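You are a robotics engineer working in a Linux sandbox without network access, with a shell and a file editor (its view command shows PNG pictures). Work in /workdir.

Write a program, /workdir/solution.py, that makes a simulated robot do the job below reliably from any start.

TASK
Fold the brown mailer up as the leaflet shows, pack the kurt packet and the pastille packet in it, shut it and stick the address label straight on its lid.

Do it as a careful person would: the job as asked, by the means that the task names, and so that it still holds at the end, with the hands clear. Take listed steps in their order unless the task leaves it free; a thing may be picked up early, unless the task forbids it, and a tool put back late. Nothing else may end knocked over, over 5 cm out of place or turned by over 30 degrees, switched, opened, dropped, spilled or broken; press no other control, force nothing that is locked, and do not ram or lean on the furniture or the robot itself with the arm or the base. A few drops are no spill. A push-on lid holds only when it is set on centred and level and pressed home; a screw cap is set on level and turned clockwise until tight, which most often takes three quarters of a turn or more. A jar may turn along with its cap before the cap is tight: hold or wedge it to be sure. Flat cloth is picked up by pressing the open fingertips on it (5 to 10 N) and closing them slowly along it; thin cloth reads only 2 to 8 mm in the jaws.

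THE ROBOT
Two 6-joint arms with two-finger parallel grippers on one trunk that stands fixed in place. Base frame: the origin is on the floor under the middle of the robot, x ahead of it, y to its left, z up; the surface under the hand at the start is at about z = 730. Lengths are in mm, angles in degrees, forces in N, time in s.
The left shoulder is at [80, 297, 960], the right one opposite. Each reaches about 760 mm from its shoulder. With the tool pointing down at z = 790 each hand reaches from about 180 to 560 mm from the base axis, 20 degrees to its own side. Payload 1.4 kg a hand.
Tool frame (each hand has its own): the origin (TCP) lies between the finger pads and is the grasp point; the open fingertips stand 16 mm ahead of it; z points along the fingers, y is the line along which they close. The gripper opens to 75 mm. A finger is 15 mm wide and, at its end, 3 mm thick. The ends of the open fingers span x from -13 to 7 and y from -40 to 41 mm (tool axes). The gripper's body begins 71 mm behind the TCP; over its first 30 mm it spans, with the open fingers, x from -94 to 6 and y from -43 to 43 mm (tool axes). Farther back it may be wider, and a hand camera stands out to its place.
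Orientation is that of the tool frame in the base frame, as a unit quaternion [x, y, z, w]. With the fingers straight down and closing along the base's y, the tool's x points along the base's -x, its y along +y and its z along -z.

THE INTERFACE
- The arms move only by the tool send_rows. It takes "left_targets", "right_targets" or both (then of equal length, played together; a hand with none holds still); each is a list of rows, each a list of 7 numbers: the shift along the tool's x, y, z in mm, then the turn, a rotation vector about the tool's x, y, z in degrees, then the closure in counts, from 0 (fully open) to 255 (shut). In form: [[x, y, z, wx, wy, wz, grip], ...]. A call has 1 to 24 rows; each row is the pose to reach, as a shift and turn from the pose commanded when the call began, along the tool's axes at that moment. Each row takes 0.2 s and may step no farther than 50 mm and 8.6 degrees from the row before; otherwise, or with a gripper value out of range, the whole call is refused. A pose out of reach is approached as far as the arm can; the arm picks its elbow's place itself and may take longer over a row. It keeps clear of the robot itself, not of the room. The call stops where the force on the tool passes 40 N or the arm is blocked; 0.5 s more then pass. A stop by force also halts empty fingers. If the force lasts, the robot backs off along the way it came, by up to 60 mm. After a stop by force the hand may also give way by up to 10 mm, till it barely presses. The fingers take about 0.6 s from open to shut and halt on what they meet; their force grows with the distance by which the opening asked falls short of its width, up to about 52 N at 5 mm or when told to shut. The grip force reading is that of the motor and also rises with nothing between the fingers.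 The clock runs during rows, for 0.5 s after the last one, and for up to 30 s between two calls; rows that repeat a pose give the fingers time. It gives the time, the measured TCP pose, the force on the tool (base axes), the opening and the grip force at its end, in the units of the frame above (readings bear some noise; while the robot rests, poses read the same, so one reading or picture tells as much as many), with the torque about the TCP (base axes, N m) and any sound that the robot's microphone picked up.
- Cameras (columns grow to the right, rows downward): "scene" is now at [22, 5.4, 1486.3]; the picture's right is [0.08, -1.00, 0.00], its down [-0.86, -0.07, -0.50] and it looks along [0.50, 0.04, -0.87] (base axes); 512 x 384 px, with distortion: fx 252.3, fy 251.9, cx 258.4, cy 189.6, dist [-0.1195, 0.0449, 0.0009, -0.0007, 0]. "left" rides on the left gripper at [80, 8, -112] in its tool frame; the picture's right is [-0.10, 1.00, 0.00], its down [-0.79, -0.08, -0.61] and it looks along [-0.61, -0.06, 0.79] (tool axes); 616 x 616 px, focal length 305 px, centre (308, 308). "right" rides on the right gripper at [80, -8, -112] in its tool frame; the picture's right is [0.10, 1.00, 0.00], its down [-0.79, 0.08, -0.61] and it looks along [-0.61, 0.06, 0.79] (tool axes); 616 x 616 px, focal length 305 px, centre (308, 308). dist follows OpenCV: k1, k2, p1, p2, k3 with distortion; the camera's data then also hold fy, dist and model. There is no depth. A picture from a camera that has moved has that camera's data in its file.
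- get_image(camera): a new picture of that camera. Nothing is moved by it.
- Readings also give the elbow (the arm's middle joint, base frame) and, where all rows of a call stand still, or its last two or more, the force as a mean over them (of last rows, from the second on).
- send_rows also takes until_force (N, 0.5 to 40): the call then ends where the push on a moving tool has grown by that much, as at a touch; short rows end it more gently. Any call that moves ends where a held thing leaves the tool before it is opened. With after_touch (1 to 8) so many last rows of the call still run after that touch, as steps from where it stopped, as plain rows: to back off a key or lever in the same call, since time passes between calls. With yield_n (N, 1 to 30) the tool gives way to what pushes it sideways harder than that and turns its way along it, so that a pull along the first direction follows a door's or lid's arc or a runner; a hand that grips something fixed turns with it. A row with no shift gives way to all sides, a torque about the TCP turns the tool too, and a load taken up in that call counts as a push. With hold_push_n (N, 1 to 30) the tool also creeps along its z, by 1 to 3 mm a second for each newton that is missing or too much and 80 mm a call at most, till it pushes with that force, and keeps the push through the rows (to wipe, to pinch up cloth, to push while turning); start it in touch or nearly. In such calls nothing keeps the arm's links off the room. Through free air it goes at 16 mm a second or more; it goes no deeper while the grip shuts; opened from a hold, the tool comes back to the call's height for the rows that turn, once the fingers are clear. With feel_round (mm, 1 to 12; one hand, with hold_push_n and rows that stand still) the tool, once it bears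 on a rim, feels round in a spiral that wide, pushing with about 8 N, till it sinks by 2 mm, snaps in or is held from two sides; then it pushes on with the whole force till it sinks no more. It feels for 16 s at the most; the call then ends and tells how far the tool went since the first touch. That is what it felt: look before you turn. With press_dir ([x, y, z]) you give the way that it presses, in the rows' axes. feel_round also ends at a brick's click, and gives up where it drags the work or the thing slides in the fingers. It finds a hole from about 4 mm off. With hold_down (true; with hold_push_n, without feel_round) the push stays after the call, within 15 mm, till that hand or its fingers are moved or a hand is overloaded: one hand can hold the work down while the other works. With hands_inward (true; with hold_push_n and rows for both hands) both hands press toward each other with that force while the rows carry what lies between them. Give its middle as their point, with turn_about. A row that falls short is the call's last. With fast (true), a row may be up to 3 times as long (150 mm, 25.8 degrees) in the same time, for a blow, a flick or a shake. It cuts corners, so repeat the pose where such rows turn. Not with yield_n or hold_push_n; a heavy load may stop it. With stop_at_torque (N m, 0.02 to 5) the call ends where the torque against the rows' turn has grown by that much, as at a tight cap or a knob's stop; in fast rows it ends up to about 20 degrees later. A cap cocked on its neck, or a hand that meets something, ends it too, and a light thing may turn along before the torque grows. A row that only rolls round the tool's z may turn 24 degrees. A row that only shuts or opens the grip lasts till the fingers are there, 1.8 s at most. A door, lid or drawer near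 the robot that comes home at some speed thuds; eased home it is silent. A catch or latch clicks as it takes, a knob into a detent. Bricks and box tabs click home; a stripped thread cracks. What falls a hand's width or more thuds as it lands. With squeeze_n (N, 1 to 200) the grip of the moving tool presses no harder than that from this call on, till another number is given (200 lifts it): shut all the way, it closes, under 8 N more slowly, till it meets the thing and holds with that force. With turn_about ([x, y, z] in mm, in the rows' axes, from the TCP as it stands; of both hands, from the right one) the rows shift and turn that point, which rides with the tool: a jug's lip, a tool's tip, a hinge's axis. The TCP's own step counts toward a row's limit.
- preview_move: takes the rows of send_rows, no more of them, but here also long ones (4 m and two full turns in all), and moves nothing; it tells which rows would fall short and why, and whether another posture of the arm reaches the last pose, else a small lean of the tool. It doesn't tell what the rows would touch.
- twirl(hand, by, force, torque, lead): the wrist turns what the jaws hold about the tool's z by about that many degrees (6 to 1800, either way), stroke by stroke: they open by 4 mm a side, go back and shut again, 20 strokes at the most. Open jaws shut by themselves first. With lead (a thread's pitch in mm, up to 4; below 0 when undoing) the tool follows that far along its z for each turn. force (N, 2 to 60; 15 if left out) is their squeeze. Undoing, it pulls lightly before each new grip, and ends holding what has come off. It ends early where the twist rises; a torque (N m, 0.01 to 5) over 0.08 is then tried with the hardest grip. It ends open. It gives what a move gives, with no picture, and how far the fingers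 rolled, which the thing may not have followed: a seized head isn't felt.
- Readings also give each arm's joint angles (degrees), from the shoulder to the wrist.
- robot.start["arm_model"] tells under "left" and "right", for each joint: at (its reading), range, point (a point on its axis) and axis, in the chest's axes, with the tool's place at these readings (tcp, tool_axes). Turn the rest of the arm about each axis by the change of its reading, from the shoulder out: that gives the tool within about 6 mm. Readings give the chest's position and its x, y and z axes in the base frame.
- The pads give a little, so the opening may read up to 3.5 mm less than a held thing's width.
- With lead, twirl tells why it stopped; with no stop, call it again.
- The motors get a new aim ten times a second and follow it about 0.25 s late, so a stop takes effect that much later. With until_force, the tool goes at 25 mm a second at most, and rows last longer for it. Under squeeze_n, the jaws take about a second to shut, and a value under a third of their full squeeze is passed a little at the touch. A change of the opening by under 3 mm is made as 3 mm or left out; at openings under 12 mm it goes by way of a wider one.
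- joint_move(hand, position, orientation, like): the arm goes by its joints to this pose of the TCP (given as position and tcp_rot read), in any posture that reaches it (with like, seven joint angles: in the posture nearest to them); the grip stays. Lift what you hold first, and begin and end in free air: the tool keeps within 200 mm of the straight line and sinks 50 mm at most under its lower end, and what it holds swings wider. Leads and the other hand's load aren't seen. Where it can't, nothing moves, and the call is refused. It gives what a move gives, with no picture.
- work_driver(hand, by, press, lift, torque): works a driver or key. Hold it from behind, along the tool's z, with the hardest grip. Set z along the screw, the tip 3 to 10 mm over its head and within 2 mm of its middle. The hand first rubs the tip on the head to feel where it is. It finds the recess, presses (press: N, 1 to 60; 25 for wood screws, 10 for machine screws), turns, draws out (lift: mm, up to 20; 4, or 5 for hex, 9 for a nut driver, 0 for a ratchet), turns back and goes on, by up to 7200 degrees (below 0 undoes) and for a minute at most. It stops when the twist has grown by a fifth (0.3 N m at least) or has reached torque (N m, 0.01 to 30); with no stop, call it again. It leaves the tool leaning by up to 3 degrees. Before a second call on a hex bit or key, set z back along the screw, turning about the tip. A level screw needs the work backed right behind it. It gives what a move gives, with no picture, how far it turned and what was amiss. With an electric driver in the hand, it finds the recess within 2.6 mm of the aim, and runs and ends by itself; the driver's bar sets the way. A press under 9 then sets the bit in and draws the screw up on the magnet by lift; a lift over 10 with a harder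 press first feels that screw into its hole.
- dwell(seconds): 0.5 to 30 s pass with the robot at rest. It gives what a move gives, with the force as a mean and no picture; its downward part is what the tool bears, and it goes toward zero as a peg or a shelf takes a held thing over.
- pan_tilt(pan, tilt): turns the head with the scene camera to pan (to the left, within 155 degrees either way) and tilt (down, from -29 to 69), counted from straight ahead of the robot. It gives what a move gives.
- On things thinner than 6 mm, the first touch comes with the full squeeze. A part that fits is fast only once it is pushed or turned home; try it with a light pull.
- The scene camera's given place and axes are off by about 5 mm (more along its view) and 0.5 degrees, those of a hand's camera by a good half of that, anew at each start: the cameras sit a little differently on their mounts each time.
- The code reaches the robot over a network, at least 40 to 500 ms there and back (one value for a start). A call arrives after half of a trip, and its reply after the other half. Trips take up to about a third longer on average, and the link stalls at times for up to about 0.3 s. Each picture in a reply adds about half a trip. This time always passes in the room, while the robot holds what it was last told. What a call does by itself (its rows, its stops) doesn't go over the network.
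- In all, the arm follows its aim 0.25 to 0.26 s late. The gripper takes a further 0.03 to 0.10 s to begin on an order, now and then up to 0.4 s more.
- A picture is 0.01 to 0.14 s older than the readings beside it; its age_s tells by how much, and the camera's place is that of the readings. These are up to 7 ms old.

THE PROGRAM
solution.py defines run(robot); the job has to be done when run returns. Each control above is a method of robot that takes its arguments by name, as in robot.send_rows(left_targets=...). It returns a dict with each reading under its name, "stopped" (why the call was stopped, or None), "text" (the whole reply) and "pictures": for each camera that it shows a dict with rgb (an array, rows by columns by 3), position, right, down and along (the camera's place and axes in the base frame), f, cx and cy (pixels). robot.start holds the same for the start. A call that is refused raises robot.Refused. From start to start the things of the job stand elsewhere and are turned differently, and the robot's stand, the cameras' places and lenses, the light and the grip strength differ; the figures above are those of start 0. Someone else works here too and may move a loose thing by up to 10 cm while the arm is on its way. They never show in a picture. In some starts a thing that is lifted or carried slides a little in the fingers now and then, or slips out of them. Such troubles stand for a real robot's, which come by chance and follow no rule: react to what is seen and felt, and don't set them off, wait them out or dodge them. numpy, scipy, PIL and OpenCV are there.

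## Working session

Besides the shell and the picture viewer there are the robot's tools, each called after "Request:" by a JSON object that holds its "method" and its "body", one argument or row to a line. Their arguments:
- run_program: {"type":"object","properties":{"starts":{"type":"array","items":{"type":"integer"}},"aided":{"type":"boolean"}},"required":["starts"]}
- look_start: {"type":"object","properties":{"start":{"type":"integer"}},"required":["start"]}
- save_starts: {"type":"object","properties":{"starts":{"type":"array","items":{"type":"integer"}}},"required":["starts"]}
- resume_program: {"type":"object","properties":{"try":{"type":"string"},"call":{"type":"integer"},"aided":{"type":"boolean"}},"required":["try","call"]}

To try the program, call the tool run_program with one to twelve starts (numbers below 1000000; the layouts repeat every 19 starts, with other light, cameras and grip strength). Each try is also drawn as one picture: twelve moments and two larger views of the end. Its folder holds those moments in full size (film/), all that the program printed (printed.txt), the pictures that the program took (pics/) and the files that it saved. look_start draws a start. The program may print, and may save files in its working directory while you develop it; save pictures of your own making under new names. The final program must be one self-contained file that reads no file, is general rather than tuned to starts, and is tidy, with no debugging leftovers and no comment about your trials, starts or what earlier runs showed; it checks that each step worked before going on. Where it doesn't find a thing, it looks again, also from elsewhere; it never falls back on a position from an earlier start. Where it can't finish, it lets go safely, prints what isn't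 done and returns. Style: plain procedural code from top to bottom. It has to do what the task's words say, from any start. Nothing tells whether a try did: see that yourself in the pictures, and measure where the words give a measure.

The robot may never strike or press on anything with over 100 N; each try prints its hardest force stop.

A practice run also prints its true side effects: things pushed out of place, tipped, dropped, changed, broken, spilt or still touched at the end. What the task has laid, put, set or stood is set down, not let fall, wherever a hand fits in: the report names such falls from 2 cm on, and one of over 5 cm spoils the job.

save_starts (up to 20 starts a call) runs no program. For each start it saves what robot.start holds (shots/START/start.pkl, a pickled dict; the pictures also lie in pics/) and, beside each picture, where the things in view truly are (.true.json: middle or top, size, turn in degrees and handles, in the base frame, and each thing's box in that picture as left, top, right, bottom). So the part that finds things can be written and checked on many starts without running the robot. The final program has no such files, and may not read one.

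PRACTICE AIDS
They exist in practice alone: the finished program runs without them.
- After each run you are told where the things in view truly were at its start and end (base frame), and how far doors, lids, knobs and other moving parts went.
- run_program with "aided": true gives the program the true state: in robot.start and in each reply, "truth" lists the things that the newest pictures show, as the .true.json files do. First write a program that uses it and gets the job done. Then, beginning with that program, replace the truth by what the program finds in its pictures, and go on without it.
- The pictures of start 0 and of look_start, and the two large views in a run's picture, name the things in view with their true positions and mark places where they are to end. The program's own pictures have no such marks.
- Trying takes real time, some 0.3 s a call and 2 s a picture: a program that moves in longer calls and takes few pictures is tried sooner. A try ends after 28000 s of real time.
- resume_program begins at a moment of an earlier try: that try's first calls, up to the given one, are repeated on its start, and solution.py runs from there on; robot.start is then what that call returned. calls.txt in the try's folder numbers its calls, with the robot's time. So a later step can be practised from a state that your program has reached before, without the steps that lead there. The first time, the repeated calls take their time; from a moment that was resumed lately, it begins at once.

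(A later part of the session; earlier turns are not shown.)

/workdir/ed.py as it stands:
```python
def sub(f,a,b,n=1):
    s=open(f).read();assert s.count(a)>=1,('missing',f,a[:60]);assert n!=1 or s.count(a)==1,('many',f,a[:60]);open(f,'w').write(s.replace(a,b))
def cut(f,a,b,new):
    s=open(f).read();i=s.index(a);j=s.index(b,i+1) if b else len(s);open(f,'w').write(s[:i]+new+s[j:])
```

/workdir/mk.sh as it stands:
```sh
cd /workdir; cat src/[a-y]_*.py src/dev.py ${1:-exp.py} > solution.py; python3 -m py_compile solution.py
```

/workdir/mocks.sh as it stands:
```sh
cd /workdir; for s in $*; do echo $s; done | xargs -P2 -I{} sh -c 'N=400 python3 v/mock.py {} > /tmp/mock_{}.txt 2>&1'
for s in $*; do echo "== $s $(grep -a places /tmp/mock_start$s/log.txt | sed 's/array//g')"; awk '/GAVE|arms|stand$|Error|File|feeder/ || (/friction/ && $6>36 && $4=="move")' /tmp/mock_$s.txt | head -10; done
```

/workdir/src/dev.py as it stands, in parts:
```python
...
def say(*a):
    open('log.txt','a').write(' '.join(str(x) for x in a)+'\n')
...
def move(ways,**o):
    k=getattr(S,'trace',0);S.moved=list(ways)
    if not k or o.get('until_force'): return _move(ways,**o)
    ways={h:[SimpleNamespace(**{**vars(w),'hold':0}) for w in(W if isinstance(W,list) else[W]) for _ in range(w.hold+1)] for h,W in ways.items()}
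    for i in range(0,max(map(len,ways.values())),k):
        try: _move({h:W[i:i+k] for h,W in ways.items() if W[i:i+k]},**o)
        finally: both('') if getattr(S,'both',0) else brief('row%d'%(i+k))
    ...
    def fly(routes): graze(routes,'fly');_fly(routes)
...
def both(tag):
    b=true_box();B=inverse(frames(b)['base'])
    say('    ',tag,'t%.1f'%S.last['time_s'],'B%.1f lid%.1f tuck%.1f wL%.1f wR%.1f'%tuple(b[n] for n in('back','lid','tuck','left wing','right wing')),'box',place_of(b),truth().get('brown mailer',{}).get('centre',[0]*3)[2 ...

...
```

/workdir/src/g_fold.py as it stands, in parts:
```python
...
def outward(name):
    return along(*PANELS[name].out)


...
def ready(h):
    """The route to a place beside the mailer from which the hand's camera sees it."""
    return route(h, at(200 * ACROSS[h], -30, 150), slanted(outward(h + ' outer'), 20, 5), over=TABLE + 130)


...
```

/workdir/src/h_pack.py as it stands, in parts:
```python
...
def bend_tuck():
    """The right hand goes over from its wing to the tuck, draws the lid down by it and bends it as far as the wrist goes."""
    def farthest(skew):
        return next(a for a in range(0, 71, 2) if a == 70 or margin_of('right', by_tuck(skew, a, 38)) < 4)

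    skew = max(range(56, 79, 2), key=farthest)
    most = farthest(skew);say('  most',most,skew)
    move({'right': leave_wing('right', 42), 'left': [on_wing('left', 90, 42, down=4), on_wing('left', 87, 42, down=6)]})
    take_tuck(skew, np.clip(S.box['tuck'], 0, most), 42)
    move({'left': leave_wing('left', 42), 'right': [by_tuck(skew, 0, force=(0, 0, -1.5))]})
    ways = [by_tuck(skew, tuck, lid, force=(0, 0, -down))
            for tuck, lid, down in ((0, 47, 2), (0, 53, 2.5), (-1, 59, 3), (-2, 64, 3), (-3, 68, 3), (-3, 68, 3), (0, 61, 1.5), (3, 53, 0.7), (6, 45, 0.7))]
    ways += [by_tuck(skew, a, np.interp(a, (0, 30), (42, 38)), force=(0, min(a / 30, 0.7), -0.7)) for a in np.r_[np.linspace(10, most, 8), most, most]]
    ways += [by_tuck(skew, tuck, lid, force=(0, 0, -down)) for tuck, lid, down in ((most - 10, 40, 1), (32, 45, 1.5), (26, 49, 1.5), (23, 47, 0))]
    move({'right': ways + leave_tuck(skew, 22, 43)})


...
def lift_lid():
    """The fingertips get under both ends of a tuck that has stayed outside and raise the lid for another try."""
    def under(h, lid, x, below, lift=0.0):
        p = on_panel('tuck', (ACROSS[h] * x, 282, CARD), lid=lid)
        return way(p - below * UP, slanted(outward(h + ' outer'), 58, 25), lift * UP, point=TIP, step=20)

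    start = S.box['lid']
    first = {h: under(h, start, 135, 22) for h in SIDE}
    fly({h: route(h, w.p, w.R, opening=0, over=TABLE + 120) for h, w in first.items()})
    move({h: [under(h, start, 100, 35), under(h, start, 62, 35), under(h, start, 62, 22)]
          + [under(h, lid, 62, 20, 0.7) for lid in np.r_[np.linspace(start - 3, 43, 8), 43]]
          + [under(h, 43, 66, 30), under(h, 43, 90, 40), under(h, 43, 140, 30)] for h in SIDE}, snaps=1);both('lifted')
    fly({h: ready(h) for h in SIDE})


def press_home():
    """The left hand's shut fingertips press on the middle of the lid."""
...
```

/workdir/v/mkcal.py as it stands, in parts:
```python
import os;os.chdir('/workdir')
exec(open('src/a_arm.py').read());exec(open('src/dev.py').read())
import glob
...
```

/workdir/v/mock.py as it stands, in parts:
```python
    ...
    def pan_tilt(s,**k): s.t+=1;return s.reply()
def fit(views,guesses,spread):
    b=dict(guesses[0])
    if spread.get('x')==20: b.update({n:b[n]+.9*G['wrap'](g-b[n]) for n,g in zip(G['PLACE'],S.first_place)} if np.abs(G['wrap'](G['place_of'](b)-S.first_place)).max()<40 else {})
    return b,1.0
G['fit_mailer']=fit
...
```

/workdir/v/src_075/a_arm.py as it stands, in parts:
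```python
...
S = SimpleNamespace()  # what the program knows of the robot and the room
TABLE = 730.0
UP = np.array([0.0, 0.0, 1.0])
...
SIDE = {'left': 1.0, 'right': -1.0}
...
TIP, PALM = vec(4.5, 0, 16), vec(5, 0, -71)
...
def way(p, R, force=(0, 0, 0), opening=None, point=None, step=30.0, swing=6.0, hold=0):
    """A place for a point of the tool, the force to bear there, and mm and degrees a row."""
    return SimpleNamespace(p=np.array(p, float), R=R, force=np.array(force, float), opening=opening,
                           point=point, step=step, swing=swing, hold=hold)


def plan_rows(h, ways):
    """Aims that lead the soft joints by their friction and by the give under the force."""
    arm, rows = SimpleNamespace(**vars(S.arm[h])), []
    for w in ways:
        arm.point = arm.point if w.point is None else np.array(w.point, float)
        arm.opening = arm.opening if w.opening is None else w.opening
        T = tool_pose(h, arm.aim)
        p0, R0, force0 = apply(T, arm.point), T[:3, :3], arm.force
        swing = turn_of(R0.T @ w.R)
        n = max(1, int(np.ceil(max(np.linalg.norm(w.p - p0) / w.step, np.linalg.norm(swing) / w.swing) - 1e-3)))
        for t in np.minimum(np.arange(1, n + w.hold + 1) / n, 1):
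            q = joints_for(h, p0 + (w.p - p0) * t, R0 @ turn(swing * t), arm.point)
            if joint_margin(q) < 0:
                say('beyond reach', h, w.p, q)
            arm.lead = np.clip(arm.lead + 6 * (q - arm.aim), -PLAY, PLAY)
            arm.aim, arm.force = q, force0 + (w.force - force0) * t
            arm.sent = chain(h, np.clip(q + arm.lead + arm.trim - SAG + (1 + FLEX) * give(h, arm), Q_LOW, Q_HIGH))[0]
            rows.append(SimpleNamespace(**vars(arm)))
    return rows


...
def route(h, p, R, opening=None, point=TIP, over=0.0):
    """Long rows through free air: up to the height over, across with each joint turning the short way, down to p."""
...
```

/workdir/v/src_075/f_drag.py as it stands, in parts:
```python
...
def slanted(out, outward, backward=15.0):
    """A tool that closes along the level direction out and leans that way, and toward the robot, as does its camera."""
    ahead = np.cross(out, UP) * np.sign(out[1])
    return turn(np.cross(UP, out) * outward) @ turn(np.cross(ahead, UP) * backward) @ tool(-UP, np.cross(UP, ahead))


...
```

```bash
cd /workdir && python3 - <<'E'
from ed import *
sub('v/mock.py',"    b=dict(guesses[0])\n","    b=dict(guesses[0])\n    if b['lid']==76 and OUT: b.update(lid=OUT.pop(),tuck=52)\n")
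sub('v/mock.py',"def fit(views","OUT=eval(os.environ.get('OUT','[]'))\ndef fit(views")
E
OUT="[25,79,65]" sh mocks.sh 7 10 | cut -c1-150; grep -aE "lift_lid|beyond|mock ok|lock_right|free_ends|hold_ends|drop_tabs|roll_over" /tmp/mock_7.txt /tmp/mock_10.txt | cut -c1-170 | grep -v "friction.* \(2[0-9]\|3[0-2]\) \["
```

```text
== 7 places [410. -15.  -4.] {'right': ([436.,  80., -90.]), 'left': ([436. , -22.5, -90. ]), 'ears': ([436.,  80., -90.])}
  GRAZE feeder t66 cal gap 15 at [ -18. -256.   90.]
  GRAZE feeder t69 cal gap 19 at [ -17. -252.   93.]
== 10 places [410.  85.  -4.] {'right': ([436., 185., -90.]), 'left': ([436.,  65., -90.]), 'ears': ([436. , 122.5, -90. ])}
  GRAZE feeder t68 cal gap 21 at [ 113. -224.   87.]
  GRAZE feeder t70 cal gap 18 at [ 104. -237.   91.]
  GRAZE feeder t72 cal gap 22 at [  92. -251.   97.]
  GRAZE friction t260 move left 42 [-7. 78. 40. 62. 44. -5.] fold_ears
  GRAZE feeder t466 slide_between gap 19 at [224. -64.  89.]
  GRAZE feeder t469 slide_between gap 20 at [233. -52.  87.]
  GRAZE feeder t533 lift_lid gap 0 at [260. -27.  75.]
  GRAZE feeder t537 lift_lid gap 0 at [254. -26.  73.]
  GRAZE feeder t565 slide_between gap 19 at [224. -64.  89.]
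  GRAZE feeder t603 slide_between gap 19 at [224. -64.  89.]
/tmp/mock_7.txt:beyond reach right [395.9 -96.6 884.6] [  7.4  32.2 154.8 -89.5  46.   64.1]
/tmp/mock_7.txt:beyond reach right [394.5 -93.4 885.8] [  5.1  39.7 148.6 -94.5  35.4  74.6]
/tmp/mock_7.txt:beyond reach right [393.  -90.2 887. ] [  4.2  45.4 141.7 -97.2  26.3  85. ]
/tmp/mock_7.txt:beyond reach right [392.3 -88.6 887.6] [  4.1  47.6 138.1 -97.6  22.1  90. ]
/tmp/mock_7.txt:beyond reach right [392.3 -88.6 887.6] [  4.1  47.6 138.1 -97.6  22.1  90. ]
/tmp/mock_7.txt:beyond reach right [395.9 -96.6 884.6] [  7.4  32.2 154.8 -89.5  46.   64.1]
/tmp/mock_7.txt:beyond reach right [394.5 -93.4 885.8] [  5.1  39.7 148.6 -94.5  35.4  74.6]
/tmp/mock_7.txt:beyond reach right [393.  -90.2 887. ] [  4.2  45.4 141.7 -97.2  26.3  85. ]
/tmp/mock_7.txt:beyond reach right [392.3 -88.6 887.6] [  4.1  47.6 138.1 -97.6  22.1  90. ]
/tmp/mock_7.txt:beyond reach right [392.3 -88.6 887.6] [  4.1  47.6 138.1 -97.6  22.1  90. ]
/tmp/mock_7.txt:beyond reach right [395.9 -96.6 884.6] [  7.4  32.2 154.8 -89.5  46.   64.1]
/tmp/mock_7.txt:beyond reach right [394.5 -93.4 885.8] [  5.1  39.7 148.6 -94.5  35.4  74.6]
/tmp/mock_7.txt:beyond reach right [393.  -90.2 887. ] [  4.2  45.4 141.7 -97.2  26.3  85. ]
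/tmp/mock_7.txt:beyond reach right [392.3 -88.6 887.6] [  4.1  47.6 138.1 -97.6  22.1  90. ]
/tmp/mock_7.txt:beyond reach right [392.3 -88.6 887.6] [  4.1  47.6 138.1 -97.6  22.1  90. ]
/tmp/mock_7.txt:beyond reach right [395.9 -96.6 884.6] [  7.4  32.2 154.8 -89.5  46.   64.1]
/tmp/mock_7.txt:beyond reach right [394.5 -93.4 885.8] [  5.1  39.7 148.6 -94.5  35.4  74.6]
/tmp/mock_7.txt:beyond reach right [393.  -90.2 887. ] [  4.2  45.4 141.7 -97.2  26.3  85. ]
/tmp/mock_7.txt:beyond reach right [392.3 -88.6 887.6] [  4.1  47.6 138.1 -97.6  22.1  90. ]
/tmp/mock_7.txt:beyond reach right [392.3 -88.6 887.6] [  4.1  47.6 138.1 -97.6  22.1  90. ]
/tmp/mock_7.txt:beyond reach right [404.7 -50.5 887.8] [  7.3  47.8 136.2 -95.8  25.3  89.8]
/tmp/mock_7.txt:beyond reach right [404.7 -50.5 887.8] [ 10.3  48.1 134.  -93.9  28.3  89.8]
/tmp/mock_7.txt:beyond reach right [414. -22. 888.] [ 14.6  48.9 130.2 -90.9  32.6  89.7]
/tmp/mock_7.txt:beyond reach right [414. -22. 888.] [ 14.6  48.9 130.2 -90.9  32.6  89.7]
/tmp/mock_7.txt:beyond reach right [414. -22. 888.] [ 14.6  48.9 130.2 -90.9  32.6  89.7]
/tmp/mock_7.txt:beyond reach right [414. -22. 888.] [ 14.6  48.9 130.2 -90.9  32.6  89.7]
/tmp/mock_7.txt:beyond reach right [414. -22. 888.] [ 14.6  48.9 130.2 -90.9  32.6  89.7]
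/tmp/mock_7.txt:beyond reach right [414. -22. 888.] [ 14.6  48.9 130.2 -90.9  32.6  89.7]
/tmp/mock_7.txt:beyond reach right [404.7 -50.5 887.8] [  7.3  47.8 136.2 -95.8  25.3  89.8]
/tmp/mock_7.txt:beyond reach right [404.7 -50.5 887.8] [ 10.3  48.1 134.  -93.9  28.3  89.8]
/tmp/mock_7.txt:beyond reach right [414. -22. 888.] [ 14.6  48.9 130.2 -90.9  32.6  89.7]
/tmp/mock_7.txt:beyond reach right [414. -22. 888.] [ 14.6  48.9 130.2 -90.9  32.6  89.7]
/tmp/mock_7.txt:beyond reach right [414. -22. 888.] [ 14.6  48.9 130.2 -90.9  32.6  89.7]
/tmp/mock_7.txt:beyond reach right [414. -22. 888.] [ 14.6  48.9 130.2 -90.9  32.6  89.7]
/tmp/mock_7.txt:beyond reach right [414. -22. 888.] [ 14.6  48.9 130.2 -90.9  32.6  89.7]
/tmp/mock_7.txt:beyond reach right [414. -22. 888.] [ 14.6  48.9 130.2 -90.9  32.6  89.7]
/tmp/mock_7.txt:beyond reach right [404.7 -50.5 887.8] [  7.3  47.8 136.2 -95.8  25.3  89.8]
/tmp/mock_7.txt:beyond reach right [404.7 -50.5 887.8] [ 10.3  48.1 134.  -93.9  28.3  89.8]
/tmp/mock_7.txt:beyond reach right [414. -22. 888.] [ 14.6  48.9 130.2 -90.9  32.6  89.7]
/tmp/mock_7.txt:beyond reach right [414. -22. 888.] [ 14.6  48.9 130.2 -90.9  32.6  89.7]
/tmp/mock_7.txt:beyond reach right [414. -22. 888.] [ 14.6  48.9 130.2 -90.9  32.6  89.7]
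/tmp/mock_7.txt:beyond reach right [414. -22. 888.] [ 14.6  48.9 130.2 -90.9  32.6  89.7]
/tmp/mock_7.txt:beyond reach right [414. -22. 888.] [ 14.6  48.9 130.2 -90.9  32.6  89.7]
/tmp/mock_7.txt:beyond reach right [414. -22. 888.] [ 14.6  48.9 130.2 -90.9  32.6  89.7]
/tmp/mock_7.txt:beyond reach right [404.7 -50.5 887.8] [  7.3  47.8 136.2 -95.8  25.3  89.8]
/tmp/mock_7.txt:beyond reach right [404.7 -50.5 887.8] [ 10.3  48.1 134.  -93.9  28.3  89.8]
/tmp/mock_7.txt:beyond reach right [414. -22. 888.] [ 14.6  48.9 130.2 -90.9  32.6  89.7]
/tmp/mock_7.txt:beyond reach right [414. -22. 888.] [ 14.6  48.9 130.2 -90.9  32.6  89.7]
/tmp/mock_7.txt:beyond reach right [414. -22. 888.] [ 14.6  48.9 130.2 -90.9  32.6  89.7]
/tmp/mock_7.txt:beyond reach right [414. -22. 888.] [ 14.6  48.9 130.2 -90.9  32.6  89.7]
/tmp/mock_7.txt:beyond reach right [414. -22. 888.] [ 14.6  48.9 130.2 -90.9  32.6  89.7]
/tmp/mock_7.txt:beyond reach right [414. -22. 888.] [ 14.6  48.9 130.2 -90.9  32.6  89.7]
/tmp/mock_7.txt:mock ok: 723 s, 287 calls, 117 pictures
/tmp/mock_10.txt:  GRAZE feeder t533 lift_lid gap 0 at [260. -27.  75.]
/tmp/mock_10.txt:  GRAZE feeder t537 lift_lid gap 0 at [254. -26.  73.]
/tmp/mock_10.txt:beyond reach right [395.9 -96.6 884.6] [  7.4  32.2 154.8 -89.5  46.   64.1]
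/tmp/mock_10.txt:beyond reach right [394.5 -93.4 885.8] [  5.1  39.7 148.6 -94.5  35.4  74.6]
/tmp/mock_10.txt:beyond reach right [393.  -90.2 887. ] [  4.2  45.4 141.7 -97.2  26.3  85. ]
/tmp/mock_10.txt:beyond reach right [392.3 -88.6 887.6] [  4.1  47.6 138.1 -97.6  22.1  90. ]
/tmp/mock_10.txt:beyond reach right [392.3 -88.6 887.6] [  4.1  47.6 138.1 -97.6  22.1  90. ]
/tmp/mock_10.txt:beyond reach right [395.9 -96.6 884.6] [  7.4  32.2 154.8 -89.5  46.   64.1]
/tmp/mock_10.txt:beyond reach right [394.5 -93.4 885.8] [  5.1  39.7 148.6 -94.5  35.4  74.6]
/tmp/mock_10.txt:beyond reach right [393.  -90.2 887. ] [  4.2  45.4 141.7 -97.2  26.3  85. ]
/tmp/mock_10.txt:beyond reach right [392.3 -88.6 887.6] [  4.1  47.6 138.1 -97.6  22.1  90. ]
/tmp/mock_10.txt:beyond reach right [392.3 -88.6 887.6] [  4.1  47.6 138.1 -97.6  22.1  90. ]
/tmp/mock_10.txt:beyond reach right [395.9 -96.6 884.6] [  7.4  32.2 154.8 -89.5  46.   64.1]
/tmp/mock_10.txt:beyond reach right [394.5 -93.4 885.8] [  5.1  39.7 148.6 -94.5  35.4  74.6]
/tmp/mock_10.txt:beyond reach right [393.  -90.2 887. ] [  4.2  45.4 141.7 -97.2  26.3  85. ]
/tmp/mock_10.txt:beyond reach right [392.3 -88.6 887.6] [  4.1  47.6 138.1 -97.6  22.1  90. ]
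/tmp/mock_10.txt:beyond reach right [392.3 -88.6 887.6] [  4.1  47.6 138.1 -97.6  22.1  90. ]
/tmp/mock_10.txt:beyond reach right [395.9 -96.6 884.6] [  7.4  32.2 154.8 -89.5  46.   64.1]
/tmp/mock_10.txt:beyond reach right [394.5 -93.4 885.8] [  5.1  39.7 148.6 -94.5  35.4  74.6]
/tmp/mock_10.txt:beyond reach right [393.  -90.2 887. ] [  4.2  45.4 141.7 -97.2  26.3  85. ]
/tmp/mock_10.txt:beyond reach right [392.3 -88.6 887.6] [  4.1  47.6 138.1 -97.6  22.1  90. ]
/tmp/mock_10.txt:beyond reach right [392.3 -88.6 887.6] [  4.1  47.6 138.1 -97.6  22.1  90. ]
/tmp/mock_10.txt:beyond reach right [404.7 -50.5 887.8] [  7.3  47.8 136.2 -95.8  25.3  89.8]
/tmp/mock_10.txt:beyond reach right [404.7 -50.5 887.8] [ 10.3  48.1 134.  -93.9  28.3  89.8]
/tmp/mock_10.txt:beyond reach right [414. -22. 888.] [ 14.6  48.9 130.2 -90.9  32.6  89.7]
/tmp/mock_10.txt:beyond reach right [414. -22. 888.] [ 14.6  48.9 130.2 -90.9  32.6  89.7]
/tmp/mock_10.txt:beyond reach right [414. -22. 888.] [ 14.6  48.9 130.2 -90.9  32.6  89.7]
/tmp/mock_10.txt:beyond reach right [414. -22. 888.] [ 14.6  48.9 130.2 -90.9  32.6  89.7]
/tmp/mock_10.txt:beyond reach right [414. -22. 888.] [ 14.6  48.9 130.2 -90.9  32.6  89.7]
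/tmp/mock_10.txt:beyond reach right [414. -22. 888.] [ 14.6  48.9 130.2 -90.9  32.6  89.7]
/tmp/mock_10.txt:beyond reach right [404.7 -50.5 887.8] [  7.3  47.8 136.2 -95.8  25.3  89.8]
/tmp/mock_10.txt:beyond reach right [404.7 -50.5 887.8] [ 10.3  48.1 134.  -93.9  28.3  89.8]
/tmp/mock_10.txt:beyond reach right [414. -22. 888.] [ 14.6  48.9 130.2 -90.9  32.6  89.7]
/tmp/mock_10.txt:beyond reach right [414. -22. 888.] [ 14.6  48.9 130.2 -90.9  32.6  89.7]
/tmp/mock_10.txt:beyond reach right [414. -22. 888.] [ 14.6  48.9 130.2 -90.9  32.6  89.7]
/tmp/mock_10.txt:beyond reach right [414. -22. 888.] [ 14.6  48.9 130.2 -90.9  32.6  89.7]
/tmp/mock_10.txt:beyond reach right [414. -22. 888.] [ 14.6  48.9 130.2 -90.9  32.6  89.7]
/tmp/mock_10.txt:beyond reach right [414. -22. 888.] [ 14.6  48.9 130.2 -90.9  32.6  89.7]
/tmp/mock_10.txt:beyond reach right [404.7 -50.5 887.8] [  7.3  47.8 136.2 -95.8  25.3  89.8]
/tmp/mock_10.txt:beyond reach right [404.7 -50.5 887.8] [ 10.3  48.1 134.  -93.9  28.3  89.8]
/tmp/mock_10.txt:beyond reach right [414. -22. 888.] [ 14.6  48.9 130.2 -90.9  32.6  89.7]
/tmp/mock_10.txt:beyond reach right [414. -22. 888.] [ 14.6  48.9 130.2 -90.9  32.6  89.7]
/tmp/mock_10.txt:beyond reach right [414. -22. 888.] [ 14.6  48.9 130.2 -90.9  32.6  89.7]
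/tmp/mock_10.txt:beyond reach right [414. -22. 888.] [ 14.6  48.9 130.2 -90.9  32.6  89.7]
/tmp/mock_10.txt:beyond reach right [414. -22. 888.] [ 14.6  48.9 130.2 -90.9  32.6  89.7]
/tmp/mock_10.txt:beyond reach right [414. -22. 888.] [ 14.6  48.9 130.2 -90.9  32.6  89.7]
/tmp/mock_10.txt:beyond reach right [404.7 -50.5 887.8] [  7.3  47.8 136.2 -95.8  25.3  89.8]
/tmp/mock_10.txt:beyond reach right [404.7 -50.5 887.8] [ 10.3  48.1 134.  -93.9  28.3  89.8]
/tmp/mock_10.txt:beyond reach right [414. -22. 888.] [ 14.6  48.9 130.2 -90.9  32.6  89.7]
/tmp/mock_10.txt:beyond reach right [414. -22. 888.] [ 14.6  48.9 130.2 -90.9  32.6  89.7]
/tmp/mock_10.txt:beyond reach right [414. -22. 888.] [ 14.6  48.9 130.2 -90.9  32.6  89.7]
/tmp/mock_10.txt:beyond reach right [414. -22. 888.] [ 14.6  48.9 130.2 -90.9  32.6  89.7]
/tmp/mock_10.txt:beyond reach right [414. -22. 888.] [ 14.6  48.9 130.2 -90.9  32.6  89.7]
/tmp/mock_10.txt:beyond reach right [414. -22. 888.] [ 14.6  48.9 130.2 -90.9  32.6  89.7]
/tmp/mock_10.txt:mock ok: 724 s, 277 calls, 119 pictures
```

```bash
cd /workdir && python3 - <<'E'
from ed import *
H='src/h_pack.py'
cut(H,"        return way(p - below * UP, slanted(outward(h + ' outer'), 58","    fly({h: ready(h) for h in SIDE})\n\n\ndef press_home","""        return way(p - below * UP, slanted(outward(h + ' outer'), 50, 25), lift * UP, point=TIP, step=20)

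    start = S.box['lid']
    first = {h: under(h, start, 104, -5) for h in SIDE}
    fly({h: route(h, w.p, w.R, opening=0, over=TABLE + 130) for h, w in first.items()})
    move({h: [under(h, start, x, below) for x, below in ((98, 18), (82, 42), (62, 42), (62, 30))]
          + [under(h, lid, 62, 28, 0.7) for lid in np.r_[np.linspace(start - 3, 43, 8), 43]]
          + [under(h, 43, x, below) for x, below in ((66, 38), (88, 45), (125, 30))] for h in SIDE}, snaps=1);both('lifted')
""")
sub(H,"np.clip(S.box['tuck'], 0, most)","np.clip(S.box['tuck'], 0, most - 12)")
sub('src/a_arm.py',"say('beyond reach', h, w.p, q)","say('beyond reach', h, caller(), w.p.round(), q.round())")
open('src/dev.py','a').write('''
def caller():
    f=sys._getframe(1)
    while f.f_code.co_name in('move','go','fly','plan_rows','graze','<dictcomp>','<listcomp>'): f=f.f_back
    return f.f_code.co_name
''')
E
sh mk.sh; OUT="[25,79,65]" sh mocks.sh 7 10 | cut -c1-150 | grep -v cal; grep -aE "lift_lid|beyond|mock ok|lock_right|free_ends|hold_ends|drop_tabs|roll_over" /tmp/mock_7.txt /tmp/mock_10.txt | cut -c1-170 | grep -v "friction.* \(2[0-9]\|3[0-2]\) \[" | sort -u | head -12; grep most /tmp/mock_start7/log.txt
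```

```text
== 7 places [410. -15.  -4.] {'right': ([436.,  80., -90.]), 'left': ([436. , -22.5, -90. ]), 'ears': ([436.,  80., -90.])}
== 10 places [410.  85.  -4.] {'right': ([436., 185., -90.]), 'left': ([436.,  65., -90.]), 'ears': ([436. , 122.5, -90. ])}
  GRAZE friction t260 move left 42 [-7. 78. 40. 62. 44. -5.] fold_ears
  GRAZE feeder t466 slide_between gap 19 at [224. -64.  89.]
  GRAZE feeder t469 slide_between gap 20 at [233. -52.  87.]
  GRAZE feeder t564 slide_between gap 19 at [224. -64.  89.]
  GRAZE feeder t602 slide_between gap 19 at [224. -64.  89.]
  GRAZE feeder t605 slide_between gap 20 at [233. -52.  87.]
  GRAZE feeder t655 slide_between gap 19 at [224. -64.  89.]
/tmp/mock_10.txt:mock ok: 723 s, 277 calls, 119 pictures
/tmp/mock_7.txt:mock ok: 722 s, 287 calls, 117 pictures
  most 50 72
  most 50 72
```

```bash
cd /workdir && cp -r src v/src_076 && cp solution.py v/sol_076.py
```

```text
(no output)
```

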